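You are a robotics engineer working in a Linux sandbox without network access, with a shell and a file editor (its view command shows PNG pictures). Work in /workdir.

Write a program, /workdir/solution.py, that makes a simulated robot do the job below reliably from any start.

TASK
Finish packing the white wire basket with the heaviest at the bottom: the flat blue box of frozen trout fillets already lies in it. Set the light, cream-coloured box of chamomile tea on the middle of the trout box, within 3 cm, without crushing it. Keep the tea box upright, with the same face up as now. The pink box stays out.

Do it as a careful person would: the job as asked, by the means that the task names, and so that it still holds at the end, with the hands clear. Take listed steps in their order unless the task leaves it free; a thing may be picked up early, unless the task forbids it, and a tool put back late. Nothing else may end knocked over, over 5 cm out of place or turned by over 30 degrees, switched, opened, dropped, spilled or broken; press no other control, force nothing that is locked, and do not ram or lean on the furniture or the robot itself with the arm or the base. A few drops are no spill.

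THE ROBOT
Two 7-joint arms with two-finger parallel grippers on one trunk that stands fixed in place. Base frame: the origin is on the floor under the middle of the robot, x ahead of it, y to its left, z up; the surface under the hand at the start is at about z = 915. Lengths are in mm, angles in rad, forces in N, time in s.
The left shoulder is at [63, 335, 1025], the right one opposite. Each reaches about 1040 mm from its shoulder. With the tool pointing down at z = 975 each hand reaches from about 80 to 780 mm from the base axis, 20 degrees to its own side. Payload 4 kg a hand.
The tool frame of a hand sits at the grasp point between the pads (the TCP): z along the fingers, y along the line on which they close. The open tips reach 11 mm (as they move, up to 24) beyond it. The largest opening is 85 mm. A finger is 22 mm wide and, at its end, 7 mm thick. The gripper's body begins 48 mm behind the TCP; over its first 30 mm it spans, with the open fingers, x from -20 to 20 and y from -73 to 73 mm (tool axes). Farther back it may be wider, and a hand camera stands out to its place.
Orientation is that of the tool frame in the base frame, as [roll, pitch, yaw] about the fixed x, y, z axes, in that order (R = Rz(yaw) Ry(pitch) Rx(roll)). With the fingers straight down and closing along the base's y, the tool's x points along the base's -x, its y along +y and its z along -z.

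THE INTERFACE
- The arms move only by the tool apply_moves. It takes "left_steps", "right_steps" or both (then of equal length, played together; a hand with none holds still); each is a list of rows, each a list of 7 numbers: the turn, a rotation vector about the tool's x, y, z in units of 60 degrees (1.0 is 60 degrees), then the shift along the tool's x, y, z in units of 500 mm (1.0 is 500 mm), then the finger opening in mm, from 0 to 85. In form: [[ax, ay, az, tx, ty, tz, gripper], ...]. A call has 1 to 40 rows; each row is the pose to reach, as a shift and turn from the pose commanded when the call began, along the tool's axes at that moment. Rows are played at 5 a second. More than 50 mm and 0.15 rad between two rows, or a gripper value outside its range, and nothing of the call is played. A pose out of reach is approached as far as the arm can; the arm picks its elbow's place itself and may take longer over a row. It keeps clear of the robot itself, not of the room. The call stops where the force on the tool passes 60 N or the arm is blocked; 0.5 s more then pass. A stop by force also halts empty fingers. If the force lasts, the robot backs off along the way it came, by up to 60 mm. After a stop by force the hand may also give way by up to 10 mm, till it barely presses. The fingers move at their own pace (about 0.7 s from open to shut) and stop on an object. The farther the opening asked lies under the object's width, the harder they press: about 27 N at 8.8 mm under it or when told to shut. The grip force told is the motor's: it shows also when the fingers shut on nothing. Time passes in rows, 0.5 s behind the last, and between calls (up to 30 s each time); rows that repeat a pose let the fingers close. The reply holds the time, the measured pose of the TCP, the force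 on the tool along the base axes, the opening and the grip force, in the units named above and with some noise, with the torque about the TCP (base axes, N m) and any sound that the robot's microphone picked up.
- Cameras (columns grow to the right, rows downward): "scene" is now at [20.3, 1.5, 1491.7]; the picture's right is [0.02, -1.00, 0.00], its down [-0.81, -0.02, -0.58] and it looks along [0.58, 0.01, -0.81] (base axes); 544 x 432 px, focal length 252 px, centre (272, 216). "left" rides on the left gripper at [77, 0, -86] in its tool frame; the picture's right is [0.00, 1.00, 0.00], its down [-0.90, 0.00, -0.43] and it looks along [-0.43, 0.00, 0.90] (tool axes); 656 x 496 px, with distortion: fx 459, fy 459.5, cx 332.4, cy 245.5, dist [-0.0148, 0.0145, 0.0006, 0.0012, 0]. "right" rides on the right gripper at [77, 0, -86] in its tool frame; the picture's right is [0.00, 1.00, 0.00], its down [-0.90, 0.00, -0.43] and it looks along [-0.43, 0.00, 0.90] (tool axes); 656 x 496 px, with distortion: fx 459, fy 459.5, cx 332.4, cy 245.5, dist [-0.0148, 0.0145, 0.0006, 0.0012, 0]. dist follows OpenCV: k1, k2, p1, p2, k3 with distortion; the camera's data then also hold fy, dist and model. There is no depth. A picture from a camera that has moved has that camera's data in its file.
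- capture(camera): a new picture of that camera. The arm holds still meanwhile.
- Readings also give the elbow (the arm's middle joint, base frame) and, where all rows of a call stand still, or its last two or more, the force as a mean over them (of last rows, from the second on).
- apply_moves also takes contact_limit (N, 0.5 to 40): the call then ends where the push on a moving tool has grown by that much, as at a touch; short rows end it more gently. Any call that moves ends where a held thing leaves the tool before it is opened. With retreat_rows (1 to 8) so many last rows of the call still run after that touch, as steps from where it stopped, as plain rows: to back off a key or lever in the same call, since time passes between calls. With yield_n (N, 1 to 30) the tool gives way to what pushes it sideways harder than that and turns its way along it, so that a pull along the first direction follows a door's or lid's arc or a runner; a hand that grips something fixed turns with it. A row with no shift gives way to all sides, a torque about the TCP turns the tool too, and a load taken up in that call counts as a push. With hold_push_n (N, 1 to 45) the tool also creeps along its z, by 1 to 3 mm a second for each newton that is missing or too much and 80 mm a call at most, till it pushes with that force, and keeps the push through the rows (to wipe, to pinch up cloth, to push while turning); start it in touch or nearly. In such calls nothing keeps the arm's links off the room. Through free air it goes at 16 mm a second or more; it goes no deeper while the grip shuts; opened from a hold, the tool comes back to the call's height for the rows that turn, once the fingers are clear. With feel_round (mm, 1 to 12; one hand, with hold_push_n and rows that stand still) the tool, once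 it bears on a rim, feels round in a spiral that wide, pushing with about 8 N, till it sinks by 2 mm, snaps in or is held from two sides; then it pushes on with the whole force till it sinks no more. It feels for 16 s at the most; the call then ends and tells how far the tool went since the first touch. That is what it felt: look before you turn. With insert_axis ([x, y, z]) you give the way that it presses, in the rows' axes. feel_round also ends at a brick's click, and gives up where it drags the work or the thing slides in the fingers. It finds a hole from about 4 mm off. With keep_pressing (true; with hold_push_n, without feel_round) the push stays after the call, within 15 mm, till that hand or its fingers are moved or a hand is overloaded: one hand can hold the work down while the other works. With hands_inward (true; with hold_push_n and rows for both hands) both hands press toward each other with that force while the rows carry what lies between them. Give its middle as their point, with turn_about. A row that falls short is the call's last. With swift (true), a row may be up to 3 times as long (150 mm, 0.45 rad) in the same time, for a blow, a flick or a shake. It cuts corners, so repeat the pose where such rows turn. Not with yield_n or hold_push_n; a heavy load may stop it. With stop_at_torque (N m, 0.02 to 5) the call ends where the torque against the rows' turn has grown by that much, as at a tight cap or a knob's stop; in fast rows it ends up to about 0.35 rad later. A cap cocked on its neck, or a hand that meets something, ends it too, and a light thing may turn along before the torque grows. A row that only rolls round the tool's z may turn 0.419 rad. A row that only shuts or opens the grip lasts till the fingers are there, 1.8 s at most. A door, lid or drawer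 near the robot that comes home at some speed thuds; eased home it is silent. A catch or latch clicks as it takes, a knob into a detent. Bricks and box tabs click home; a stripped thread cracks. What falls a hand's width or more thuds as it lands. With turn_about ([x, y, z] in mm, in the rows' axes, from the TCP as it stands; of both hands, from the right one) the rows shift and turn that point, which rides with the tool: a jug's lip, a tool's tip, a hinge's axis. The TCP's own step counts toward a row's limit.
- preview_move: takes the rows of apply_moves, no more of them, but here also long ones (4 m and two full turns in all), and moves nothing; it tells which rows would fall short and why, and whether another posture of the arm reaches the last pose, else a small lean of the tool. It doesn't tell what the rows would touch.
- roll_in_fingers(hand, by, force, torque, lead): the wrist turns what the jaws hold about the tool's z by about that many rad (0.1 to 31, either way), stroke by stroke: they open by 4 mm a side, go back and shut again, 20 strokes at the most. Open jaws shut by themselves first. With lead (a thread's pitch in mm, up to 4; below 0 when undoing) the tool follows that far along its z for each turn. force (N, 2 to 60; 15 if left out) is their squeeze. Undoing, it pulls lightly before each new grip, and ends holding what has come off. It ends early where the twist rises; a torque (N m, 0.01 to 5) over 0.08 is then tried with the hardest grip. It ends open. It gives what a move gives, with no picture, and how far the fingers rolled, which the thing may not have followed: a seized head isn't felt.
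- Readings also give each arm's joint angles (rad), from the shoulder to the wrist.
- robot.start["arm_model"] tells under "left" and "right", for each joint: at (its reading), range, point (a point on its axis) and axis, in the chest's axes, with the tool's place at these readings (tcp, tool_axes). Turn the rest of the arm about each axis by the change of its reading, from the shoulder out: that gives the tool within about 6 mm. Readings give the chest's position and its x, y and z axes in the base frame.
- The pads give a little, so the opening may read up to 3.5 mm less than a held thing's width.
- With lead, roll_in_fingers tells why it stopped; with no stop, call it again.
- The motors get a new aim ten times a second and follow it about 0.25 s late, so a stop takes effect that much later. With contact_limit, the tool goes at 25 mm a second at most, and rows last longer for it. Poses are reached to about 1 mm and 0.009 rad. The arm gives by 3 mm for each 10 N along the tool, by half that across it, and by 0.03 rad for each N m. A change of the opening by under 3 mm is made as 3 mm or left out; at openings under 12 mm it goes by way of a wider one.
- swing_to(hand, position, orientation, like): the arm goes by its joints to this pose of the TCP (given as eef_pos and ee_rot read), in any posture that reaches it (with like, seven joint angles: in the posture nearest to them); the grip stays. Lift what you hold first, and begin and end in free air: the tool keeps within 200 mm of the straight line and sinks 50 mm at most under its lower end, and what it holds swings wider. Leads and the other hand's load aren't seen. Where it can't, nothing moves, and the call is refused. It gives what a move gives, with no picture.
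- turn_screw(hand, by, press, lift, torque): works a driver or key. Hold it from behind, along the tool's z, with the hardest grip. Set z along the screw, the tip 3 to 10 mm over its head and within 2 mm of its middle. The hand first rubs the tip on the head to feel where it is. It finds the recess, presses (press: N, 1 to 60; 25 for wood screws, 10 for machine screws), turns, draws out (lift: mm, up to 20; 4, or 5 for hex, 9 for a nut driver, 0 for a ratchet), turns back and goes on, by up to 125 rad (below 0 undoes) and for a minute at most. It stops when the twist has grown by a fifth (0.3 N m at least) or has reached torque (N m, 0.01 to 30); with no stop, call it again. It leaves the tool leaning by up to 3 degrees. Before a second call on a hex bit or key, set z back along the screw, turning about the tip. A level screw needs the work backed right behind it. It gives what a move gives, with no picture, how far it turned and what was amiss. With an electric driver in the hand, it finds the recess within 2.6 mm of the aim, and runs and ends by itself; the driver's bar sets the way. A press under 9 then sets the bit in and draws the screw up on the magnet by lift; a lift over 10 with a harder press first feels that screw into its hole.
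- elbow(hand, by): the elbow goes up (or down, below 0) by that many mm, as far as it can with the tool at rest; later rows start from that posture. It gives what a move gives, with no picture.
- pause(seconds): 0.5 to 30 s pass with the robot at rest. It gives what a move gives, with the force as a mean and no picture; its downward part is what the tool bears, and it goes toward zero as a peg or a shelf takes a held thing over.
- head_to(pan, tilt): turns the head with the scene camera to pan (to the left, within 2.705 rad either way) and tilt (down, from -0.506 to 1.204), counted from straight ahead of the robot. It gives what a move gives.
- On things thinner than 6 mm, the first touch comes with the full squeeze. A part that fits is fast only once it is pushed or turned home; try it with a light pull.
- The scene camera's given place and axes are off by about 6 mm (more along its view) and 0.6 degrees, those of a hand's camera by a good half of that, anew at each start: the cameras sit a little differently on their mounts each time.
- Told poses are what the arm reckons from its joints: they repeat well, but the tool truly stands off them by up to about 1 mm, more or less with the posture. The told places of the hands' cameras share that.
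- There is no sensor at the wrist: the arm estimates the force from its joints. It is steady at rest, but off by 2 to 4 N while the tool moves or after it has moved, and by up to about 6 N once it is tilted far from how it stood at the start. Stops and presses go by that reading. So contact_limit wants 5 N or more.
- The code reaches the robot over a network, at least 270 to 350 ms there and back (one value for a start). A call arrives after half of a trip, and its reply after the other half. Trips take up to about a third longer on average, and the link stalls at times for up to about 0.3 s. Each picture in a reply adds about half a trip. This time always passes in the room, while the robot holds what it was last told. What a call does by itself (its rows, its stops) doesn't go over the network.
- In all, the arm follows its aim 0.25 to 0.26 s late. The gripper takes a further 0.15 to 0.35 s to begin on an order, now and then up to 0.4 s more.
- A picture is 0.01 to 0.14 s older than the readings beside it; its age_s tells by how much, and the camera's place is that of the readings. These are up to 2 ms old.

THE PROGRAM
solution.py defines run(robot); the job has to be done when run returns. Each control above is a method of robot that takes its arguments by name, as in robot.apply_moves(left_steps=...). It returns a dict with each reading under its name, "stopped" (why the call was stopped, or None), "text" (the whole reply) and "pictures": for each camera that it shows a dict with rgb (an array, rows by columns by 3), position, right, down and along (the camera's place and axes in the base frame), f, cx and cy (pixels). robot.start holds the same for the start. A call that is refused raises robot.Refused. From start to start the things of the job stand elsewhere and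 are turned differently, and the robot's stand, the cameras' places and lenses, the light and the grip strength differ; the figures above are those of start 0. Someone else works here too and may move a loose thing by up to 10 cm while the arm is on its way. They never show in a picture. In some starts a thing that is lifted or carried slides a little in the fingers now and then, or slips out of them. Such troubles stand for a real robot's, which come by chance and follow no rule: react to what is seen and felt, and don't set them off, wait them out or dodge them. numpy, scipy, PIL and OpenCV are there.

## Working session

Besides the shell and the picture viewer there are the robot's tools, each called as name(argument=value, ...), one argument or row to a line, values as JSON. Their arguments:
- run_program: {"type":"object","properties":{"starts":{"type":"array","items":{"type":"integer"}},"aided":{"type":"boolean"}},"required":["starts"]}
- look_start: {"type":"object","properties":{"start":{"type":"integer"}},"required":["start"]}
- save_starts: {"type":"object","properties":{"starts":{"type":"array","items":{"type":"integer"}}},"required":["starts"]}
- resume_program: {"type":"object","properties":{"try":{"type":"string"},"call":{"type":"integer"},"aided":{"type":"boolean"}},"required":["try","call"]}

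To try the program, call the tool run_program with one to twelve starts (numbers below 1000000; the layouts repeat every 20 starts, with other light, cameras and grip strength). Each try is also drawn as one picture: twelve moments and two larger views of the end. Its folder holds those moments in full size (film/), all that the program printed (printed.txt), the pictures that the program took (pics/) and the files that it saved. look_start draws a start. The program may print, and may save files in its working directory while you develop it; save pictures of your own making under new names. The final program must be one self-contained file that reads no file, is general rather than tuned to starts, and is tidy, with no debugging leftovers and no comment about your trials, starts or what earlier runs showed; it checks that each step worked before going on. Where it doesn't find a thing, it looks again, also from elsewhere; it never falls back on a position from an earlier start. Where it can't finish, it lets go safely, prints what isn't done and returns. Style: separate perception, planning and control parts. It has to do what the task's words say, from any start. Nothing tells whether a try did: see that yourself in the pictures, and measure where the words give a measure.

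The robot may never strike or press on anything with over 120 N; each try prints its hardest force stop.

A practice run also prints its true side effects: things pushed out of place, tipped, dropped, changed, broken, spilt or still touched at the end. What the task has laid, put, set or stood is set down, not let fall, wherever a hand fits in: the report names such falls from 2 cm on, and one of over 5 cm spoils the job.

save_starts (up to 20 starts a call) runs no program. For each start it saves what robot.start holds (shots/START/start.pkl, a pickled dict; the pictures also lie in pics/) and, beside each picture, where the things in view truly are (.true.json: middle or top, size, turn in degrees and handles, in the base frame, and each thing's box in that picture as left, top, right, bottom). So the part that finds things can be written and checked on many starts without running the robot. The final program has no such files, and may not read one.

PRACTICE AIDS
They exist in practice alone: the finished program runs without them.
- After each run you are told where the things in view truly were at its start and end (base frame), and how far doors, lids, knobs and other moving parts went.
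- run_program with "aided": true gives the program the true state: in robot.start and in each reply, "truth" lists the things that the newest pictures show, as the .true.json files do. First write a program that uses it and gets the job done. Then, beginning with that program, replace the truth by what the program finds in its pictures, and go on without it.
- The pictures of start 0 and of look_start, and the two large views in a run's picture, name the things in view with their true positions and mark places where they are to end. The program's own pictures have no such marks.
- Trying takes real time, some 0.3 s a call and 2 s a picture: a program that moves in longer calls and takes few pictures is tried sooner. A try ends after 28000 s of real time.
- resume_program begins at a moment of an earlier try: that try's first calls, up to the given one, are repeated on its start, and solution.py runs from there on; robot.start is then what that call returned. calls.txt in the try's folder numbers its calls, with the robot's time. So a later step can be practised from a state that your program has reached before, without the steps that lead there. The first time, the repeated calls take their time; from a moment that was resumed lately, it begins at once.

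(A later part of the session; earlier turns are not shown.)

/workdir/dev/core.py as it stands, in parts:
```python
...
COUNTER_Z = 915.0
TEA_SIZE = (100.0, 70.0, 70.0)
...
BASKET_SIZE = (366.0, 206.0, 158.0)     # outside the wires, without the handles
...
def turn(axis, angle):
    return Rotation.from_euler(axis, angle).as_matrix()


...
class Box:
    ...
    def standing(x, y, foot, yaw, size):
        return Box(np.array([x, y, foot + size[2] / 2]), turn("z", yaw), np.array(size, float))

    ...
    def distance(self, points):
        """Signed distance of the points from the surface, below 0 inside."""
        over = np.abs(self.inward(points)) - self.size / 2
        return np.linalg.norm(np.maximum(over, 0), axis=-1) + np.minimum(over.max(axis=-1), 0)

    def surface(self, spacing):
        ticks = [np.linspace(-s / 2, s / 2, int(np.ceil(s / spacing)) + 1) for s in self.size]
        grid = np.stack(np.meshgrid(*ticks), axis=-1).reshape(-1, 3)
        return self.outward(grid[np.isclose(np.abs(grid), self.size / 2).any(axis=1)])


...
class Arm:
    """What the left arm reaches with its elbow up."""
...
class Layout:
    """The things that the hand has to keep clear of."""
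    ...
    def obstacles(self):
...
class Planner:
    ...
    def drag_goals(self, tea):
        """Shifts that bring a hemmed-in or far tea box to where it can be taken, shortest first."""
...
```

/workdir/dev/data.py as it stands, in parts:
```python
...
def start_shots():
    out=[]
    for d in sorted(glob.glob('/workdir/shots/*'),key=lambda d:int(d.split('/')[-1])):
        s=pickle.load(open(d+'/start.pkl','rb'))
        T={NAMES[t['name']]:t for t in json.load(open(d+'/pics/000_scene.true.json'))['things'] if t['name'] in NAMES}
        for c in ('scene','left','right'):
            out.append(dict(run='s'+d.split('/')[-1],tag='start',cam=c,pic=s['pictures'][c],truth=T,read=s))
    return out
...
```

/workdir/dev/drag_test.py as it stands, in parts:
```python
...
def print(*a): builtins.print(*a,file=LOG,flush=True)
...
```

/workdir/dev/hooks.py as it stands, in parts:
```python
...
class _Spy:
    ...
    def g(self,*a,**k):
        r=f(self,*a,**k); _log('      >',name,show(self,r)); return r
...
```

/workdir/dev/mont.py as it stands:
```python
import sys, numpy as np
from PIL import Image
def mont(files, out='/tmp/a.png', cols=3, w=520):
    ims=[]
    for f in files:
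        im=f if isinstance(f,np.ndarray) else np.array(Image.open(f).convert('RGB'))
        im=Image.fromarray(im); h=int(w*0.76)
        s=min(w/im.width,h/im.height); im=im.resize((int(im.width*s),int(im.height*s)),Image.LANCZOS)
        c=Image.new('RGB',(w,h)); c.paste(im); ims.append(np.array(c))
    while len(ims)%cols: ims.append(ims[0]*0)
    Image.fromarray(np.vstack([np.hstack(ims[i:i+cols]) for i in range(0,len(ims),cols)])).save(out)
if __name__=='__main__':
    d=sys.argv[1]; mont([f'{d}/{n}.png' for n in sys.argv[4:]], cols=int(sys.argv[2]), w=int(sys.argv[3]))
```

```bash
cd /workdir/dev; cat t15.py; cat hooks.py; cat summ.py; cat common.py; cat data.py; ls ../runs | tail -20
```

```text
from data import *
import time,sys
exec(open('/workdir/dev/core.py').read())
from multiprocessing import Pool
def tbox(t): return Box(np.array(t['centre']),turn('z',np.radians(t['yaw'])),np.array(t['size']))
S=[s for s in start_shots() if s['cam']=='scene'][:20]
def one(k):
    s=S[k%20]; T={n:tbox(t) for n,t in s['truth'].items()}; r=np.random.default_rng(k)
    lay=Layout(T['trout'],Box.standing(*T['trout'].centre[:2],COUNTER_Z,0,BASKET_SIZE),replace(T['pink'],size=T['pink'].size+10))
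    P=Planner(Arm(s['read']),lay)
    while 1:
        if k<20: tea=T['tea']
        elif k%40<20: tea=replace(T['tea'].shifted(r.uniform(40,100)*level(r.uniform(0,6.3))),axes=turn('z',T['tea'].yaw+r.normal(0,.1)))
        else: u=r.uniform(0,1); tea=Box.standing(*(T['tea'].centre*(1-u)+u*T['trout'].centre)[:2]+r.normal(0,10,2),COUNTER_Z,r.uniform(0,3.14),TEA_SIZE)
        sk=replace(tea,size=tea.size-[0,0,10]).surface(9.)
        if min(b.distance(sk).min() for b in P.obstacles)>(-4 if k<20 else 0) and not lay.in_basket(tea.centre): break
    t=time.time(); m=P.grasp(tea)
    res='plain' if m and m.pose.lean==0 and m.pose.position[2]<963 else 'other' if m else 'drag' if P.drag(tea) else 'NONE'
    return k,res,time.time()-t,tea.centre.round()[:2].tolist(),round(np.degrees(wrap(tea.yaw,np.pi))),T['trout'].centre[:2].tolist(),bool(plan_look(P.arm,tea,3.))
if __name__=='__main__':
    with Pool(2) as p: R=p.map(one,range(int(sys.argv[1])))
    print('start',[(k,r) for k,r,*_ in R[:20] if r!='plain'])
    from collections import Counter
    print(Counter(r[1] for r in R[20:]),'max time',max(r[2] for r in R))
    for r in R:
        if r[1]=='NONE' or not r[-1]: print(r)


# ---- dev hooks
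import pickle as _pk, sys as _sys, time as _time
_LOG=open('log.txt','w'); _SHOTS=[]; _T={}
_N={'chamomile tea box':'tea','box of frozen trout fillets':'trout','freezer basket':'basket','fruit pectin box':'pink'}
def _log(*a): print(*a,file=_LOG,flush=True)
def _where():
    f=_sys._getframe(2); n=[]
    while f:
        if isinstance(f.f_locals.get('self'),Job) and f.f_code.co_name!='carry_out': n.append(f.f_code.co_name)
        f=f.f_back
    return '/'.join(n[::-1])
class _Spy:
    def __init__(s,r): s._r=r; s.start=r.start; s.Refused=r.Refused; s.last=r.start
    def __getattr__(s,name):
        def call(**k):
            w=_where(); r=getattr(s._r,name)(**k)
            for t in r.get('truth',[]):
                if t['name'] in _N: _T[_N[t['name']]]=t
            tt=_T.get('tea'); tt='| tea %s %s %s'%(tt['centre'],tt['yaw'],tt['tilt']) if tt else ''
            if name=='capture':
                c=k['camera']; _SHOTS.append(dict(tag=w,cam=c,pic=r['pictures'][c],truth=dict(_T),mount=_JOB[0].mount.copy(),read={a:b for a,b in s.last.items() if a not in('pictures','truth')}))
                _log('   cap#%d'%(len(_SHOTS)-1),c,w,tt)
            else:
                s.last=r; extra=[l[:110] for l in r['text'].split('\n') if 'reach' in l or 'sound' in l or 'hear' in l]
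                _log(r['time_s'],name[:5],w,r['left_eef_pos'],'Fz',r['left_ft_force'][2],'w',r['left_grip_width'],r['left_grip_force'],(r['stopped'] or '').split(';')[0][-45:],tt,*extra)
            return r
        return call
_JOB=[]
def _fmt(b): return None if not b else '%s yaw %.1f tilt %.1f h %d'%(np.round(b.centre,1).tolist(),np.degrees(b.yaw),np.degrees(b.tilt),b.size[2])
def _wrap(name,show):
    f=getattr(Job,name)
    def g(self,*a,**k):
        r=f(self,*a,**k); _log('      >',name,show(self,r)); return r
    setattr(Job,name,g)
_i=Job.__init__
def _init(s,r): _i(s,r); _JOB.append(s)
Job.__init__=_init
_wrap('tea_in',lambda s,r:_fmt(r))
_wrap('check_hold',lambda s,r:(bool(r),s.held and np.round(s.held.centre,1).tolist(),s.held and _fmt(s.in_room(s.held))))
_wrap('measure_layout',lambda s,r:(r,s.mount.round(1),*((_fmt(s.layout.trout),_fmt(s.layout.basket)) if r else ())))
_wrap('find_tea',lambda s,r:('pink',_fmt(s.layout.pink),'trout',_fmt(s.layout.trout)))
_wrap('trout_has_moved',lambda s,r:(r,_fmt(s.layout.trout)))
_run=run
def run(robot):
    t=_time.process_time()
    try: _run(_Spy(robot))
    finally: _pk.dump(_SHOTS,open('shots.pkl','wb')); _log('cpu',_time.process_time()-t)
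import sys,glob,re
for f in sorted(glob.glob('/workdir/runs/%s_*/log.txt'%sys.argv[1])):
    L=open(f).read().split('\n'); ev=[]
    n=lambda p:sum(p in l for l in L)
    st=[l for l in L if re.match(r'\d',l) and re.search(r'w [\d.]+ [\d.-]+ \S',l.split('|')[0].rstrip()) and 'set_down [' not in l]
    g=[float(re.search(r'w [\d.]+ ([\d.-]+)',l).group(1)) for l in L if re.match(r'\d',l) and ' w 6' in l]
    h=[eval(re.search(r'\[.*?\]',l).group(0))[2] for l in L if '> check_hold (True' in l]
    print(f.split('/')[-2],'layouts',n('> measure_layout'),'finds',n('> find_tea'),'grips',n('pick/grip ['),'lost',n('check_hold (False'),'drag',n('slide_free/come_down/travel'),'back',n('put_back/let_go ['),'moved',n('trout_has_moved (True'),'grip',g and (min(g),max(g)),'sunk',h and max(h),'miss',n('tea_in None'),'reach',n('reach'))
    for l in st[:4]: print('      ',l[:210])
import sys,time; sys.path.insert(0,'/workdir/dev')
from data import *
exec(open('/workdir/dev/p0_head.py').read()+open('/workdir/dev/p1_see.py').read())
def tbox(t): return Box(np.array(t['centre']),turn('z',np.radians(t['yaw'])),np.array(t['size']))
def err(s,t,cam):
    if s is None: return None
    d=s.box.centre-t['centre']
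    return [*d, np.degrees(wrap(s.box.yaw-np.radians(t['yaw']),np.pi)), s.support,s.fill,s.shown]
def rep(name,R):
    bad=[k for k,v in R if v is None]; V=np.array([v for k,v in R if v is not None])
    print(name,len(R),'missed',bad)
    if len(V):
        print('  mean',V.mean(0).round(2),'\n  sd',V.std(0).round(2),'\n  maxabs',np.abs(V[:,:4]).max(0).round(1),'min',V[:,4:].min(0).round(2))
exec(open('/workdir/dev/p2_hand.py').read())
from mont import mont
def tool(s): 
    c=s['cam']; return np.array(s['read'][c+'_eef_pos']),Rotation.from_euler('xyz',s['read'][c+'_ee_rot']).as_matrix()
def view(s,extra=()):
    if s['cam']=='scene': return View(s['pic'],extra)
    return View(s['pic'],[b.carried_by(*tool(s)) for b in finger_boxes(s['read'][s['cam']+'_grip_width'],3)]+list(extra))
def draw(s,v,boxes,crop=None):
    im=s['pic']['rgb'].copy(); im[v.free==0]=im[v.free==0]//2+np.array([60,0,0],np.uint8)
    k=3 if crop is not None else 1
    im=cv2.resize(im,None,fx=k,fy=k,interpolation=cv2.INTER_CUBIC)
    for b in boxes:
        if b is None: continue
        b=getattr(b,'box',b); uv=(v.project(b.corners())+.5)*k-.5
        for i in range(8):
            for j in (1,2,4):
                if not i&j: cv2.line(im,tuple((uv[i]*8).astype(int)),tuple((uv[i|j]*8).astype(int)),(0,255,0),1,cv2.LINE_AA,3)
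    if crop is not None:
        u,w=(v.project(np.array(crop,float))*k).astype(int); im=im[max(w-130,0):w+130,max(u-170,0):u+170]
    return np.ascontiguousarray(im)
import pickle,glob,json,numpy as np
NAMES={'chamomile tea box':'tea','box of frozen trout fillets':'trout','freezer basket':'basket','fruit pectin box':'pink'}
def start_shots():
    out=[]
    for d in sorted(glob.glob('/workdir/shots/*'),key=lambda d:int(d.split('/')[-1])):
        s=pickle.load(open(d+'/start.pkl','rb'))
        T={NAMES[t['name']]:t for t in json.load(open(d+'/pics/000_scene.true.json'))['things'] if t['name'] in NAMES}
        for c in ('scene','left','right'):
            out.append(dict(run='s'+d.split('/')[-1],tag='start',cam=c,pic=s['pictures'][c],truth=T,read=s))
    return out
def run_shots(pat='00[57]_*'):
    out=[]
    for f in sorted(glob.glob('/workdir/runs/'+pat+'/shots.pkl')):
        for s in pickle.load(open(f,'rb')):
            s['run']=f.split('/')[-2].replace('_start','_'); out.append(s)
    return out
009_start31
009_start36
009_start37
010_start40
010_start41
010_start42
010_start43
010_start44
010_start45
010_start46
010_start47
010_start48
010_start49
010_start50
010_start51
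011_start41
012_start49
013_start49
014_start49
015_start49
```

run_program(
  starts=[44,51,71,52,53,54],
)

```text
start 44: the program ran to its end; ended at 150 s after 88 calls; force stops 0; side effects: none; picture: runs/020_start44/film.png
truly, at the start (base frame, mm): chamomile tea box middle [326.0, -133.0, 950.0], turned -71.0 degrees; box of frozen trout fillets middle [410.0, 100.0, 941.0], turned 180.0 degrees; fruit pectin box middle [350.0, -370.0, 980.0], turned 90.0 degrees; freezer basket middle [409.0, 100.0, 1000.0], turned 90.0 degrees; baking cabinet left drawer middle [404.0, -172.0, 775.0], slid to 0.0 (shut 0.0, open 424.0); walnut middle [720.0, -177.0, 936.0], turned 162.0 degrees; walnut middle [735.0, -224.0, 936.0], turned -126.0 degrees; walnut middle [760.0, -148.0, 936.0], turned 90.0 degrees; nut dish middle [760.0, -190.0, 930.0], turned 90.0 degrees; jar cabinet right drawer middle [404.0, 242.0, 775.0], slid to 0.0 (shut 0.0, open 424.0)
truly, at the end (base frame, mm): chamomile tea box middle [412.0, 101.0, 996.0], turned 0.0 degrees; box of frozen trout fillets middle [410.0, 100.0, 941.0], turned 180.0 degrees; freezer basket middle [409.0, 100.0, 1000.0], turned 90.0 degrees; fruit pectin box middle [350.0, -370.0, 980.0], turned 90.0 degrees; walnut middle [720.0, -177.0, 936.0], turned 162.0 degrees; tortilla press lever middle [777.0, 20.0, 952.0], turned to -0.0 degrees (shut 0.0, open 112.0); tortilla press middle [760.0, 20.0, 944.0], turned -90.0 degrees; walnut middle [760.0, -148.0, 936.0], turned 90.0 degrees; walnut middle [735.0, -224.0, 936.0], turned -126.0 degrees; nut dish middle [760.0, -190.0, 930.0], turned 90.0 degrees; citrus press lever middle [787.0, 230.0, 1075.0], turned to -0.0 degrees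 (shut 0.0, open 112.0); walnut middle [800.0, -177.0, 936.0], turned 18.0 degrees; baking cabinet left drawer middle [404.0, -172.0, 775.0], slid to 0.0 (shut 0.0, open 424.0); walnut middle [785.0, -224.0, 936.0], turned -54.0 degrees
truly, parts that move: baking cabinet left drawer slides from 0 (shut) to 424 (open) mm: 0 at the start, 0 to 0 on the way, 0 at the end; jar cabinet right drawer slides from 0 (shut) to 424 (open) mm: 0 at the start, 0 to 0 on the way, 0 at the end; citrus press lever turns from 0 (shut) to 112 (open) degrees: -0 at the start, -0 to -0 on the way, -0 at the end; tortilla press lever turns from 0 (shut) to 112 (open) degrees: -0 at the start, -0 to -0 on the way, -0 at the end; whipper crank turns from 0 (shut) to 360 (open) degrees: -0 at the start, -0 to -0 on the way, -0 at the end
Not done: the tea box does not stand on the middle of the trout box, as the tea box was not found standing on the counter or on the trout box.

start 51: the program ran to its end; ended at 118 s after 59 calls; force stops 0; side effects: none; picture: runs/020_start51/film.png
truly, at the start (base frame, mm): chamomile tea box middle [369.0, 15.0, 950.0], turned 165.0 degrees; box of frozen trout fillets middle [410.0, 200.0, 941.0], turned -180.0 degrees; freezer basket middle [408.0, 201.0, 1000.0], turned 90.0 degrees; fruit pectin box middle [350.0, -270.0, 980.0], turned 90.0 degrees; jar cabinet right drawer middle [404.0, 342.0, 775.0], slid to 0.0 (shut 0.0, open 424.0); baking cabinet left drawer middle [404.0, -72.0, 775.0], slid to 0.0 (shut 0.0, open 424.0); walnut middle [720.0, -77.0, 936.0], turned 162.0 degrees
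truly, at the end (base frame, mm): chamomile tea box middle [411.0, 200.0, 996.0], turned 180.0 degrees; box of frozen trout fillets middle [410.0, 200.0, 941.0], turned -180.0 degrees; freezer basket middle [408.0, 201.0, 1000.0], turned 90.0 degrees; fruit pectin box middle [350.0, -270.0, 980.0], turned 90.0 degrees
truly, parts that move: jar cabinet right drawer slides from 0 (shut) to 424 (open) mm: 0 at the start, 0 to 0 on the way, 0 at the end; baking cabinet left drawer slides from 0 (shut) to 424 (open) mm: 0 at the start, 0 to 0 on the way, 0 at the end; citrus press lever turns from 0 (shut) to 112 (open) degrees: -0 at the start, -0 to -0 on the way, -0 at the end; tortilla press lever turns from 0 (shut) to 112 (open) degrees: -0 at the start, -0 to -0 on the way, -0 at the end; lever nutcracker lever turns from 0 (shut) to 112 (open) degrees: -0 at the start, -0 to -0 on the way, -0 at the end
Done: the tea box stands on the middle of the trout box.

start 71: the program ran to its end; ended at 80 s after 41 calls; force stops 0; side effects: none; picture: runs/020_start71/film.png
truly, at the start (base frame, mm): chamomile tea box middle [369.0, 15.0, 950.0], turned 165.0 degrees; box of frozen trout fillets middle [410.0, 200.0, 941.0], turned 180.0 degrees; freezer basket middle [409.0, 200.0, 1000.0], turned 90.0 degrees; fruit pectin box middle [350.0, -270.0, 980.0], turned 90.0 degrees; walnut middle [720.0, -77.0, 936.0], turned 162.0 degrees; walnut middle [735.0, -124.0, 936.0], turned -126.0 degrees; baking cabinet left drawer middle [404.0, -72.0, 775.0], slid to 0.0 (shut 0.0, open 424.0); walnut middle [760.0, -48.0, 936.0], turned 90.0 degrees; nut dish middle [760.0, -90.0, 930.0], turned 90.0 degrees; steel mixing bowl middle [650.0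, 570.0, 977.0], turned -90.0 degrees; jar cabinet right drawer middle [404.0, 342.0, 775.0], slid to 0.0 (shut 0.0, open 424.0); citrus press lever middle [787.0, 330.0, 1075.0], turned to -0.0 degrees (shut 0.0, open 112.0); tortilla press lever middle [777.0, 120.0, 952.0], turned to -0.0 degrees (shut 0.0, open 112.0); lever nutcracker lever middle [797.0, -250.0, 979.0], turned to -0.0 degrees (shut 0.0, open 112.0); tortilla press middle [760.0, 120.0, 944.0], turned -90.0 degrees; lever nutcracker middle [800.0, -250.0, 952.0], turned -90.0 degrees
truly, at the end (base frame, mm): chamomile tea box middle [397.0, 200.0, 996.0], turned 180.0 degrees; box of frozen trout fillets middle [410.0, 200.0, 941.0], turned 180.0 degrees; freezer basket middle [409.0, 200.0, 1000.0], turned 90.0 degrees; fruit pectin box middle [350.0, -270.0, 980.0], turned 90.0 degrees
truly, parts that move: baking cabinet left drawer slides from 0 (shut) to 424 (open) mm: 0 at the start, 0 to 0 on the way, 0 at the end; jar cabinet right drawer slides from 0 (shut) to 424 (open) mm: 0 at the start, 0 to 0 on the way, 0 at the end; citrus press lever turns from 0 (shut) to 112 (open) degrees: -0 at the start, -0 to -0 on the way, -0 at the end; tortilla press lever turns from 0 (shut) to 112 (open) degrees: -0 at the start, -0 to -0 on the way, -0 at the end; lever nutcracker lever turns from 0 (shut) to 112 (open) degrees: -0 at the start, -0 to -0 on the way, -0 at the end
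Done: the tea box stands on the middle of the trout box.

start 52: the program ran to its end; ended at 77 s after 39 calls; force stops 0; side effects: none; picture: runs/020_start52/film.png
truly, at the start (base frame, mm): chamomile tea box middle [441.0, -128.0, 950.0], turned -140.0 degrees; box of frozen trout fillets middle [460.0, 100.0, 941.0], turned 180.0 degrees; freezer basket middle [459.0, 100.0, 1000.0], turned 90.0 degrees; fruit pectin box middle [400.0, -370.0, 980.0], turned 90.0 degrees; baking cabinet left drawer middle [454.0, -172.0, 775.0], slid to 0.0 (shut 0.0, open 424.0); jar cabinet right drawer middle [454.0, 242.0, 775.0], slid to 0.0 (shut 0.0, open 424.0); walnut middle [810.0, -148.0, 936.0], turned 90.0 degrees; nut dish middle [810.0, -190.0, 930.0], turned 90.0 degrees; walnut middle [835.0, -224.0, 936.0], turned -54.0 degrees
truly, at the end (base frame, mm): chamomile tea box middle [461.0, 101.0, 996.0], turned 180.0 degrees; box of frozen trout fillets middle [460.0, 100.0, 941.0], turned 180.0 degrees; freezer basket middle [459.0, 100.0, 1000.0], turned 90.0 degrees; fruit pectin box middle [400.0, -370.0, 980.0], turned 90.0 degrees
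truly, parts that move: baking cabinet left drawer slides from 0 (shut) to 424 (open) mm: 0 at the start, 0 to 0 on the way, 0 at the end; jar cabinet right drawer slides from 0 (shut) to 424 (open) mm: 0 at the start, 0 to 0 on the way, 0 at the end; citrus press lever turns from 0 (shut) to 112 (open) degrees: -0 at the start, -0 to -0 on the way, -0 at the end; tortilla press lever turns from 0 (shut) to 112 (open) degrees: -0 at the start, -0 to -0 on the way, -0 at the end
Done: the tea box stands on the middle of the trout box.

start 53: the program ran to its end; ended at 82 s after 38 calls; force stops 0; side effects: none; picture: runs/020_start53/film.png
truly, at the start (base frame, mm): chamomile tea box middle [389.0, -23.0, 950.0], turned -27.0 degrees; box of frozen trout fillets middle [460.0, 200.0, 941.0], turned 180.0 degrees; freezer basket middle [459.0, 200.0, 1000.0], turned 90.0 degrees; fruit pectin box middle [400.0, -270.0, 980.0], turned 90.0 degrees; baking cabinet left drawer middle [454.0, -72.0, 775.0], slid to 0.0 (shut 0.0, open 424.0); walnut middle [770.0, -77.0, 936.0], turned 162.0 degrees; walnut middle [785.0, -124.0, 936.0], turned -126.0 degrees; jar cabinet right drawer middle [454.0, 342.0, 775.0], slid to 0.0 (shut 0.0, open 424.0); walnut middle [810.0, -48.0, 936.0], turned 90.0 degrees; nut dish middle [810.0, -90.0, 930.0], turned 90.0 degrees; walnut middle [850.0, -77.0, 936.0], turned 18.0 degrees; lever nutcracker lever middle [847.0, -250.0, 979.0], turned to -0.0 degrees (shut 0.0, open 112.0)
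truly, at the end (base frame, mm): chamomile tea box middle [461.0, 200.0, 996.0], turned 0.0 degrees; box of frozen trout fillets middle [460.0, 200.0, 941.0], turned 180.0 degrees; freezer basket middle [459.0, 200.0, 1000.0], turned 90.0 degrees; fruit pectin box middle [400.0, -270.0, 980.0], turned 90.0 degrees
truly, parts that move: baking cabinet left drawer slides from 0 (shut) to 424 (open) mm: 0 at the start, 0 to 0 on the way, 0 at the end; jar cabinet right drawer slides from 0 (shut) to 424 (open) mm: 0 at the start, 0 to 0 on the way, 0 at the end; lever nutcracker lever turns from 0 (shut) to 112 (open) degrees: -0 at the start, -0 to -0 on the way, -0 at the end; citrus press lever turns from 0 (shut) to 112 (open) degrees: -0 at the start, -0 to -0 on the way, -0 at the end; tortilla press lever turns from 0 (shut) to 112 (open) degrees: -0 at the start, -0 to -0 on the way, -0 at the end
Done: the tea box stands on the middle of the trout box.

start 54: the program ran to its end; ended at 99 s after 46 calls; force stops 0; side effects: none; picture: runs/020_start54/film.png
truly, at the start (base frame, mm): chamomile tea box middle [328.0, -54.0, 950.0], turned 1.0 degrees; box of frozen trout fillets middle [410.0, 150.0, 941.0], turned -180.0 degrees; freezer basket middle [408.0, 151.0, 1000.0], turned 90.0 degrees; fruit pectin box middle [350.0, -320.0, 980.0], turned 90.0 degrees; baking cabinet left drawer middle [404.0, -122.0, 775.0], slid to 0.0 (shut 0.0, open 424.0); jar cabinet right drawer middle [404.0, 292.0, 775.0], slid to 0.0 (shut 0.0, open 424.0); citrus press lever middle [787.0, 280.0, 1075.0], turned to -0.0 degrees (shut 0.0, open 112.0); walnut middle [720.0, -127.0, 936.0], turned 162.0 degrees; steel mixing bowl middle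 [650.0, 520.0, 977.0], turned -90.0 degrees
truly, at the end (base frame, mm): chamomile tea box middle [411.0, 150.0, 996.0], turned 0.0 degrees; box of frozen trout fillets middle [410.0, 150.0, 941.0], turned -180.0 degrees; freezer basket middle [408.0, 151.0, 1000.0], turned 90.0 degrees; fruit pectin box middle [350.0, -320.0, 980.0], turned 90.0 degrees; jar cabinet right drawer middle [404.0, 292.0, 775.0], slid to 0.0 (shut 0.0, open 424.0)
truly, parts that move: baking cabinet left drawer slides from 0 (shut) to 424 (open) mm: 0 at the start, 0 to 0 on the way, 0 at the end; jar cabinet right drawer slides from 0 (shut) to 424 (open) mm: 0 at the start, 0 to 0 on the way, 0 at the end; citrus press lever turns from 0 (shut) to 112 (open) degrees: -0 at the start, -0 to -0 on the way, -0 at the end; tortilla press lever turns from 0 (shut) to 112 (open) degrees: -0 at the start, -0 to -0 on the way, -0 at the end
Done: the tea box stands on the middle of the trout box.
```

```bash
cd /workdir/dev; python3 summ.py 020; cut -c1-220 ../runs/020_start44/log.txt | tail -130 | head -70; cat show.py
```

```text
020_start44 layouts 1 finds 2 grips 1 lost 0 drag 0 back 0 moved 0 grip (5.4, 6.3) sunk 21.3 miss 16 reach 0
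020_start51 layouts 1 finds 4 grips 2 lost 1 drag 0 back 0 moved 0 grip (0.0, 10.0) sunk 12.7 miss 1 reach 0
       60.1 apply pick/rise [411.8, -67.1, 1106.8] Fz 0.0 w 66.0 0.0 w 8 (left hand): the held thing left the tool  heard: thud
020_start52 layouts 1 finds 2 grips 1 lost 0 drag 0 back 0 moved 0 grip (4.6, 5.9) sunk 12.4 miss 0 reach 0
020_start53 layouts 1 finds 2 grips 1 lost 0 drag 0 back 0 moved 0 grip (4.4, 5.5) sunk 12.2 miss 0 reach 0
020_start54 layouts 1 finds 3 grips 1 lost 0 drag 0 back 0 moved 0 grip (5.9, 6.6) sunk 12.4 miss 0 reach 0
020_start71 layouts 1 finds 2 grips 1 lost 0 drag 0 back 0 moved 1 grip (4.1, 6.3) sunk 18.7 miss 0 reach 0
1.1 apply clear_view [351.5, 134.5, 1208.8] Fz -0.2 w 85.1 0.0  
5.6 swing clear_view [351.4, 134.5, 1208.8] Fz 0.0 w 85.1 0.0  
7.4 swing clear_view [330.1, 230.2, 1210.0] Fz 0.2 w 85.1 0.1  
8.8 head_ find_layout/all_views/scene_views [330.5, 229.5, 1210.1] Fz 0.1 w 85.1 0.0  
   cap#0 scene find_layout/all_views/scene_views 
11.6 apply find_layout/g/measure_layout/look_at/travel [374.4, 93.4, 1165.0] Fz -0.6 w 85.1 0.1  
   cap#1 left find_layout/g/measure_layout/look_at/hand_view 
17.7 apply find_layout/g/measure_layout/look_at/travel [426.8, 99.5, 1165.2] Fz -0.1 w 85.1 0.1  
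19.3 apply find_layout/g/measure_layout/look_at/travel [434.0, 99.9, 1164.8] Fz -0.5 w 85.1 0.1  
   cap#2 left find_layout/g/measure_layout/look_at/hand_view 
      > measure_layout (True, array([ 1.8,  1.3, -5.4]), '[410.3, 99.7, 941.2] yaw -179.7 tilt 0.0 h 40', '[410.3, 99.7, 994.0] yaw -179.7 tilt 0.0 h 158')
   cap#3 scene g/find_tea/all_views/scene_views 
      > tea_in [320.9, -123.6, 949.6] yaw 108.3 tilt 0.0 h 70
24.5 apply g/find_tea/measure_tea/look_at/travel [330.1, -152.4, 1165.4] Fz 0.3 w 85.1 0.1  
   cap#4 left g/find_tea/measure_tea/look_at/hand_view 
      > tea_in [325.9, -133.6, 949.2] yaw 108.9 tilt 0.0 h 70
      > find_tea ('pink', '[346.9, -364.7, 979.3] yaw 91.5 tilt 0.0 h 140', 'trout', '[410.3, 99.7, 941.2] yaw -179.7 tilt 0.0 h 40')
26.4 apply pick/come_down/travel [326.1, -132.7, 1165.1] Fz 0.3 w 85.1 0.1  
33.3 apply pick/come_down/descend [325.5, -133.5, 1018.8] Fz -0.1 w 85.1 0.0  
   cap#5 left pick/line_up/hand_view 
      > tea_in None
36.8 apply pick/rise [325.5, -133.7, 1164.7] Fz -0.2 w 85.1 0.2  
   cap#6 scene trout_seen_elsewhere/scene_views 
   cap#7 scene g/find_tea/all_views/scene_views 
      > tea_in [228.6, -99.4, 949.6] yaw 107.0 tilt 0.0 h 70
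39.9 apply g/find_tea/measure_tea/look_at/travel [237.1, -127.7, 1165.8] Fz -0.7 w 85.1 0.1  
   cap#8 left g/find_tea/measure_tea/look_at/hand_view 
      > tea_in [231.4, -108.7, 949.2] yaw 107.3 tilt 0.0 h 70
      > find_tea ('pink', '[344.8, -364.0, 979.3] yaw 91.5 tilt 0.0 h 140', 'trout', '[410.3, 99.7, 941.2] yaw -179.7 tilt 0.0 h 40')
41.7 apply pick/come_down/travel [231.5, -108.5, 1164.1] Fz -0.4 w 85.1 0.1  
48.5 apply pick/come_down/descend [231.2, -108.7, 1019.1] Fz 0.0 w 85.1 0.2  
   cap#9 left pick/line_up/hand_view 
      > tea_in [231.0, -108.2, 948.6] yaw 107.3 tilt 0.0 h 70
52.4 apply pick/descend [231.3, -108.5, 959.0] Fz 0.6 w 85.1 0.0  
54.4 apply pick/grip [231.3, -108.4, 960.1] Fz 1.8 w 69.2 5.4  
   cap#10 left pick/grip/g/check_hold/hand_view 
      > check_hold (True, [-1.0, 0.7, 12.4], '[230.3, -107.6, 947.7] yaw 107.3 tilt 0.7 h 70')
56.4 apply pick [230.8, -108.1, 980.0] Fz -0.7 w 69.2 5.4  
59.6 apply pick/rise [231.0, -108.3, 1165.1] Fz -0.9 w 69.2 6.0  
   cap#11 left pick/g/check_hold/hand_view 
      > check_hold (True, [-0.8, 0.7, 12.6], '[230.1, -107.7, 1152.5] yaw 107.4 tilt 0.7 h 70')
63.9 apply place/travel [411.5, 100.8, 1165.1] Fz -1.4 w 69.2 6.0  
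   cap#12 left place/g/check_hold/hand_view 
      > check_hold (True, [-1.5, 1.4, 15.2], '[409.8, 99.4, 1149.9] yaw -179.5 tilt 0.4 h 70')
      > trout_has_moved (False, '[410.3, 99.7, 941.2] yaw -179.7 tilt 0.0 h 40')
66.0 apply place/set_down/come_down/travel [411.2, 100.4, 1164.9] Fz -1.2 w 69.2 6.2  
72.2 apply place/set_down/come_down/descend [411.7, 100.7, 1032.8] Fz 0.1 w 69.2 6.3  
   cap#13 left place/set_down/g/check_hold/hand_view 
      > check_hold (True, [-1.5, 1.4, 15.2], '[410.0, 99.3, 1017.6] yaw -179.5 tilt 0.5 h 70')
75.1 apply place/set_down [412.0, 101.1, 1017.6] Fz -1.0 w 69.2 5.7  
77.1 apply place/set_down [412.3, 100.8, 1014.8] Fz 0.1 w 69.2 5.7 e on the tool changed by as much as was asked 
   cap#14 left place/set_down/g/check_hold/hand_view 
      > check_hold (True, [-1.0, 1.0, 21.3], '[411.0, 99.8, 993.6] yaw -179.5 tilt 0.8 h 70')
80.2 apply place/let_go [412.3, 100.8, 1014.8] Fz -0.4 w 84.7 0.1  
83.0 apply place/let_go/rise [412.1, 101.5, 1164.7] Fz -1.1 w 84.7 0.0  
   cap#15 scene trout_seen_elsewhere/scene_views 
   cap#16 scene g/find_tea/all_views/scene_views 
      > tea_in [407.9, 104.3, 995.6] yaw -178.9 tilt 0.0 h 70
85.3 apply g/find_tea/measure_tea/look_at/travel [437.6, 105.6, 1164.4] Fz 0.0 w 84.7 0.2  
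   cap#17 left g/find_tea/measure_tea/look_at/hand_view 
      > tea_in None
87.5 head_ g/find_tea/all_views/scene_views [437.3, 105.6, 1164.6] Fz 0.2 w 84.7 0.0  
   cap#18 scene g/find_tea/all_views/scene_views 
      > tea_in [412.1, 103.0, 995.4] yaw 1.8 tilt 0.0 h 70
89.3 apply g/find_tea/measure_tea/look_at/travel [441.8, 104.7, 1164.9] Fz 0.1 w 84.7 0.0  
   cap#19 left g/find_tea/measure_tea/look_at/hand_view 
      > tea_in None
92.0 head_ g/find_tea/all_views/scene_views [441.8, 104.7, 1164.9] Fz 0.2 w 84.7 0.1  
   cap#20 scene g/find_tea/all_views/scene_views 
      > tea_in [404.5, 106.1, 995.6] yaw 2.2 tilt 0.0 h 70
import sys,pickle,glob
from mont import mont
d=glob.glob('/workdir/runs/'+sys.argv[1])[0]; S=pickle.load(open(d+'/shots.pkl','rb'))
mont([S[int(k)]['pic']['rgb'] for k in sys.argv[4:]],cols=int(sys.argv[2]),w=int(sys.argv[3]))
```

```bash
cd /workdir/dev; cut -c1-200 ../runs/020_start71/log.txt | tail -32
```

```text
44.3 apply pick [369.0, 15.6, 979.3] Fz 0.5 w 69.5 4.6  
47.5 apply pick/rise [369.2, 15.2, 1165.2] Fz -1.3 w 69.5 4.1  
   cap#7 left pick/g/check_hold/hand_view 
      > check_hold (True, [1.4, -0.1, 12.3], '[369.0, 15.4, 1152.8] yaw -14.6 tilt 0.3 h 70')
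51.0 apply place/travel [410.3, 200.2, 1165.0] Fz -0.2 w 69.5 4.2  
   cap#8 left place/g/check_hold/hand_view 
      > check_hold (True, [1.4, -0.1, 12.2], '[410.0, 200.3, 1152.8] yaw 0.2 tilt 0.2 h 70')
      > trout_has_moved (True, '[397.9, 200.2, 941.2] yaw 0.1 tilt 0.0 h 40')
52.5 apply place/travel [397.7, 200.3, 1165.3] Fz -1.4 w 69.5 5.0  
   cap#9 left place/g/check_hold/hand_view 
      > check_hold (True, [1.8, 0.0, 12.3], '[397.9, 200.3, 1152.9] yaw 0.1 tilt 0.2 h 70')
   cap#10 scene place/g/trout_has_moved/trout_seen_elsewhere/scene_views 
      > trout_has_moved (False, '[397.9, 200.2, 941.2] yaw 0.1 tilt 0.0 h 40')
54.6 apply place/set_down/come_down/travel [398.1, 200.3, 1164.9] Fz -1.5 w 69.5 4.4  
60.9 apply place/set_down/come_down/descend [397.6, 200.0, 1030.6] Fz 0.5 w 69.5 4.1  
   cap#11 left place/set_down/g/check_hold/hand_view 
      > check_hold (True, [1.7, -0.0, 12.2], '[397.7, 200.0, 1018.2] yaw 0.0 tilt 0.3 h 70')
63.9 apply place/set_down [397.9, 200.0, 1015.6] Fz -0.3 w 69.1 6.1  
65.7 apply place/set_down [397.3, 199.9, 1012.6] Fz 0.7 w 69.1 6.3 e on the tool changed by as much as was asked 
   cap#12 left place/set_down/g/check_hold/hand_view 
      > check_hold (True, [2.1, 0.2, 18.7], '[396.9, 199.7, 993.8] yaw 0.1 tilt 0.4 h 70')
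68.5 apply place/let_go [397.2, 199.9, 1012.6] Fz 0.4 w 85.3 0.0  
71.3 apply place/let_go/rise [397.5, 200.5, 1165.3] Fz -0.3 w 85.3 0.1  
   cap#13 scene trout_seen_elsewhere/scene_views 
   cap#14 scene g/find_tea/all_views/scene_views 
      > tea_in [391.4, 201.6, 996.9] yaw -0.4 tilt 0.0 h 70
73.6 apply g/find_tea/measure_tea/look_at/travel [421.4, 201.9, 1164.7] Fz 0.6 w 85.3 0.0  
   cap#15 left g/find_tea/measure_tea/look_at/hand_view 
      > tea_in [397.0, 200.1, 994.6] yaw 0.3 tilt 0.0 h 70
      > find_tea ('pink', '[350.3, -279.8, 981.5] yaw 87.8 tilt 0.0 h 140', 'trout', '[410.2, 200.0, 941.2] yaw 0.2 tilt 0.0 h 40')
79.9 apply travel [329.7, 230.2, 1210.2] Fz -0.2 w 85.3 0.0  
cpu 2.4173784140000003
```

```bash
cd /workdir/dev; python3 show.py 020_start44 3 520 2 4 9 13 16 17; cp /tmp/a.png /tmp/b.png; python3 show.py 020_start71 2 656 8 9 11 15
```

```text
(no output)
```

View /tmp/b.png

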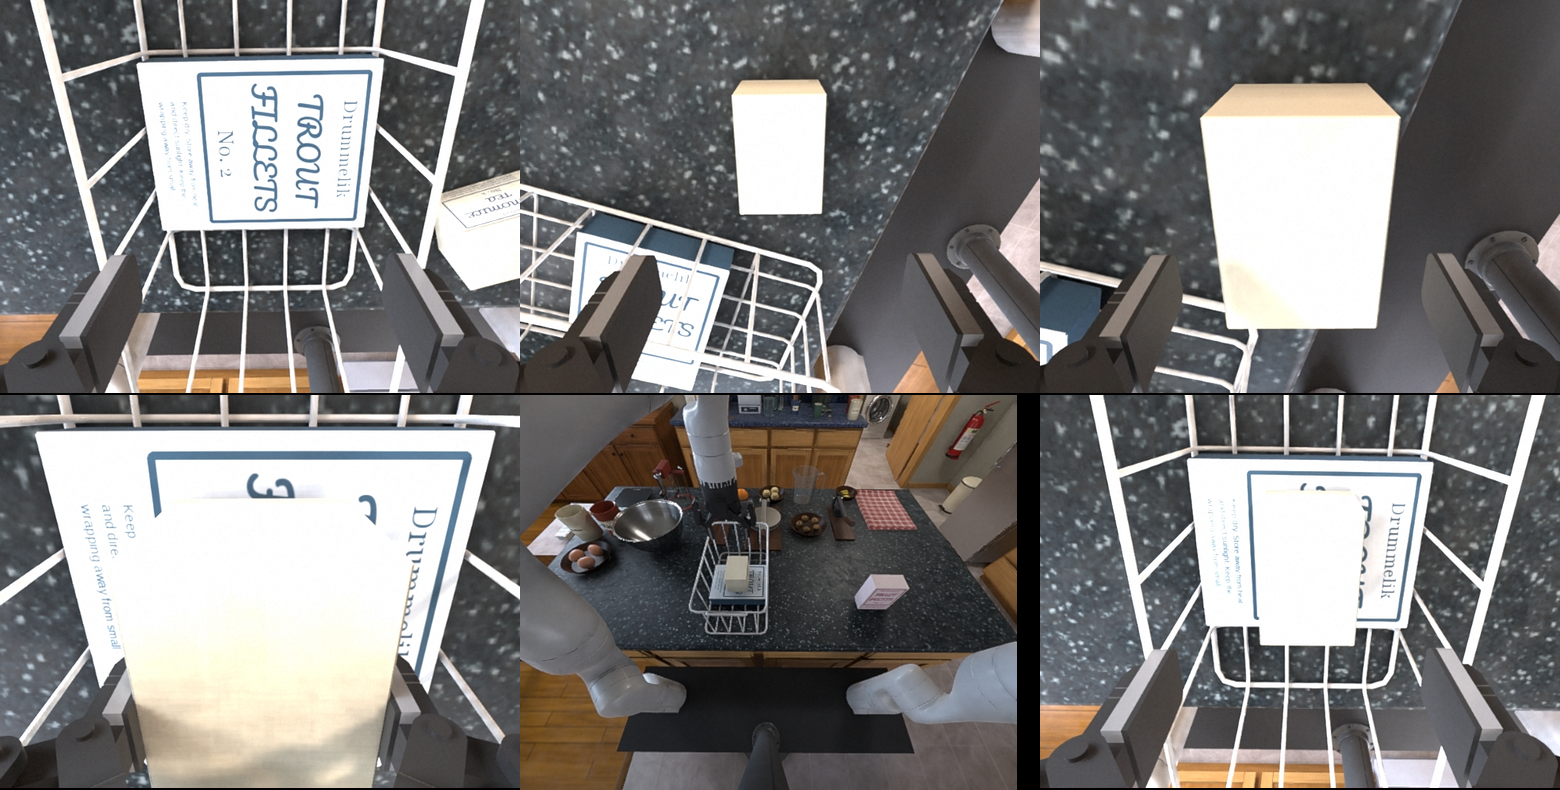

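View /tmp/a.png

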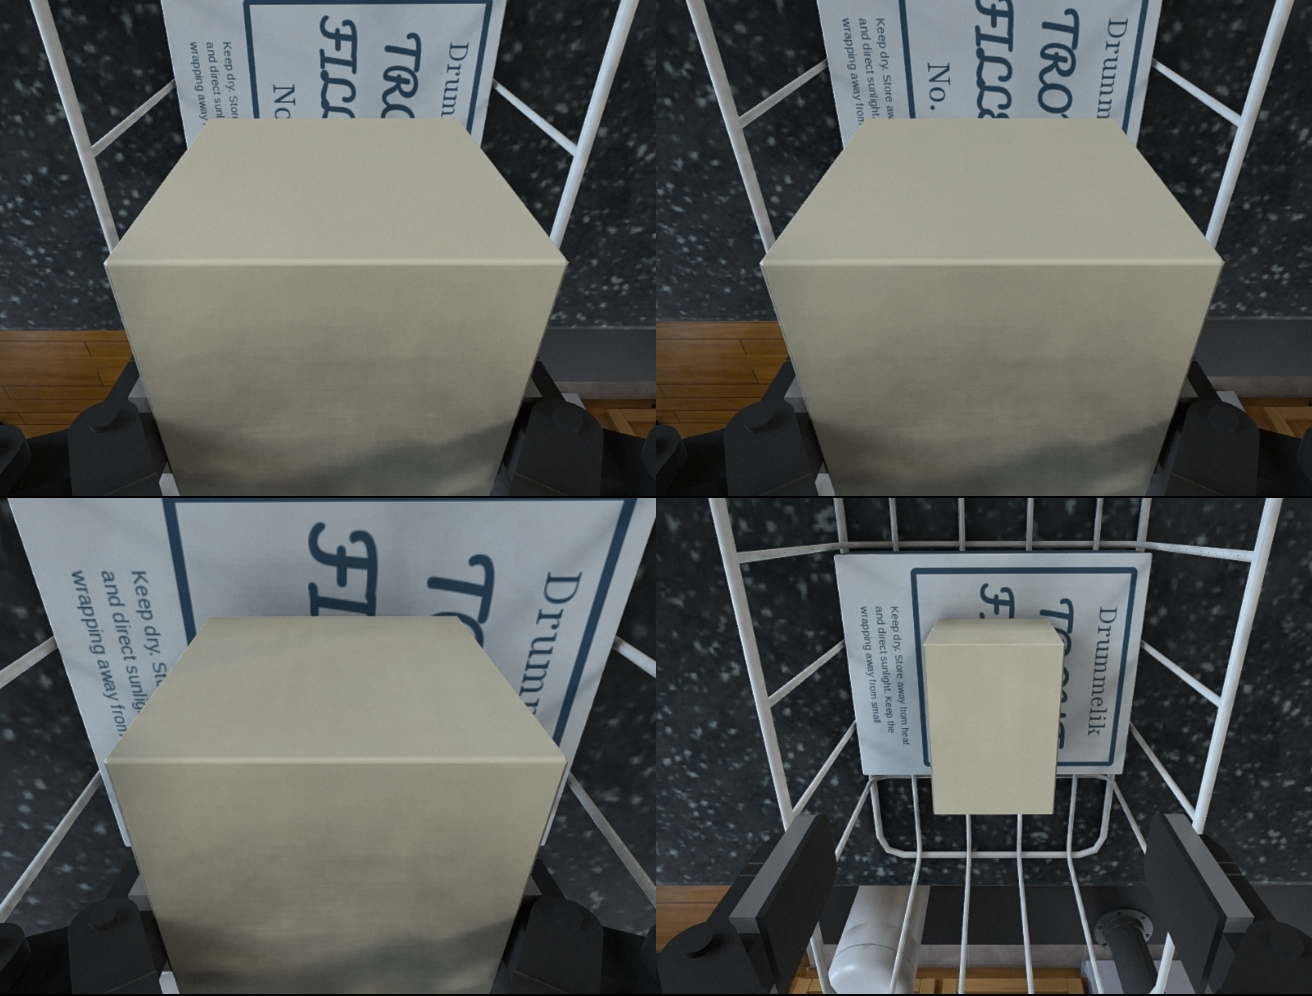

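```bash
cd /workdir/dev; grep -h "left the tool" ../runs/0*/log.txt | cut -c1-120; cat > t16.py <<'E'
from data import *
exec(open('/workdir/dev/core.py').read())
def tbox(t): return Box(np.array(t['centre']),turn('z',np.radians(t['yaw'])),np.array(t['size']))
S=[s for s in start_shots() if s['cam']=='scene'][:20]
for s in S:
    T={n:tbox(t) for n,t in s['truth'].items()}
    print(s['run'],T['tea'].centre[:2],round(np.degrees(T['tea'].yaw)),T['trout'].centre[:2],T['pink'].centre[:2], 'rel',(T['tea'].centre-T['trout'].centre)[:2])
    if abs(T['trout'].centre[0]-460)<2 and abs(T['trout'].centre[1]-150)<2: keep=s,T
s,T=keep
lay=Layout(T['trout'],Box.standing(*T['trout'].centre[:2],COUNTER_Z,0,BASKET_SIZE),replace(T['pink'],size=T['pink'].size+10))
P=Planner(Arm(s['read']),lay)
tea=Box.standing(332,-240,COUNTER_Z,np.radians(43),TEA_SIZE)
print(P.obstacles[-1].distance(tea.surface(3)).min())
print([g.round() for g in P.drag_goals(tea)][:10])
E
python3 t16.py
```

```text
raise 32.0 stopped in row 5 (left hand): the held thing left the tool; the commanded pose is now the  [343.7, -134.1, 10
42.0 apply pick/rise [297.8, -84.9, 1097.3] Fz 0.3 w 66.9 0.1 w 8 (left hand): the held thing left the tool 
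84.3 apply place/travel [323.6, 68.0, 1165.3] Fz 1.7 w 66.5 0.0 w 8 (left hand): the held thing left the tool  heard: th
143.1 apply place/travel [329.8, 77.9, 1164.4] Fz 0.8 w 66.5 0.0 w 6 (left hand): the held thing left the tool  heard: t
67.4 apply place/travel [373.3, 46.1, 1165.1] Fz 1.3 w 66.4 0.1 w 8 (left hand): the held thing left the tool  heard: th
94.2 apply place/travel [388.5, 103.4, 1165.5] Fz 1.4 w 67.2 0.0 w 7 (left hand): the held thing left the tool  heard: t
43.8 apply pick/rise [338.2, -97.8, 1105.2] Fz 0.3 w 67.1 0.1 w 8 (left hand): the held thing left the tool  heard: thud
68.3 apply pick/rise [338.1, -98.9, 1108.1] Fz -0.3 w 66.4 0.0 w 9 (left hand): the held thing left the tool  heard: thu
60.1 apply pick/rise [411.8, -67.1, 1106.8] Fz 0.0 w 66.0 0.0 w 8 (left hand): the held thing left the tool  heard: thud
s0 [285. -95.] -85 [410. 150.] [ 350. -320.] rel [-125. -245.]
s1 [ 253. -102.] 41 [410. 150.] [ 350. -320.] rel [-157. -252.]
s2 [ 409. -183.] -138 [460. 150.] [ 400. -320.] rel [ -51. -333.]
s3 [ 238. -146.] -148 [410. 100.] [ 350. -370.] rel [-172. -246.]
s4 [ 326. -133.] -71 [410. 100.] [ 350. -370.] rel [ -84. -233.]
s5 [307. -81.] 82 [460. 200.] [ 400. -270.] rel [-153. -281.]
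s6 [ 432. -177.] 27 [460. 100.] [ 400. -370.] rel [ -28. -277.]
s7 [298. -85.] 27 [410. 200.] [ 350. -270.] rel [-112. -285.]
s8 [ 344. -134.] 5 [410. 200.] [ 350. -270.] rel [ -66. -334.]
s9 [339. -98.] -138 [410. 150.] [ 350. -320.] rel [ -71. -248.]
s10 [ 355. -147.] -99 [460. 100.] [ 400. -370.] rel [-105. -247.]
s11 [369.  15.] 165 [410. 200.] [ 350. -270.] rel [ -41. -185.]
s12 [ 441. -128.] -140 [460. 100.] [ 400. -370.] rel [ -19. -228.]
s13 [389. -23.] -27 [460. 200.] [ 400. -270.] rel [ -71. -223.]
s14 [328. -54.] 1 [410. 150.] [ 350. -320.] rel [ -82. -204.]
s15 [ 260. -129.] -108 [410. 100.] [ 350. -370.] rel [-150. -229.]
s16 [254. -64.] 95 [410. 200.] [ 350. -270.] rel [-156. -264.]
s17 [317. -84.] 130 [410. 100.] [ 350. -370.] rel [ -93. -184.]
s18 [325. -80.] 84 [410. 150.] [ 350. -320.] rel [ -85. -230.]
s19 [344. -99.] -70 [460. 200.] [ 400. -270.] rel [-116. -299.]
8.600036277415015
[array([ 0., 75.,  0.]), array([29., 69.,  0.]), array([53., 53.,  0.]), array([  0., 100.,   0.]), array([38., 92.,  0.]), array([71., 71.,  0.]), array([ 54., 129.,   0.]), array([  0., 140.,   0.]), array([99., 99.,  0.]), array([134., 134.,   0.])]
```

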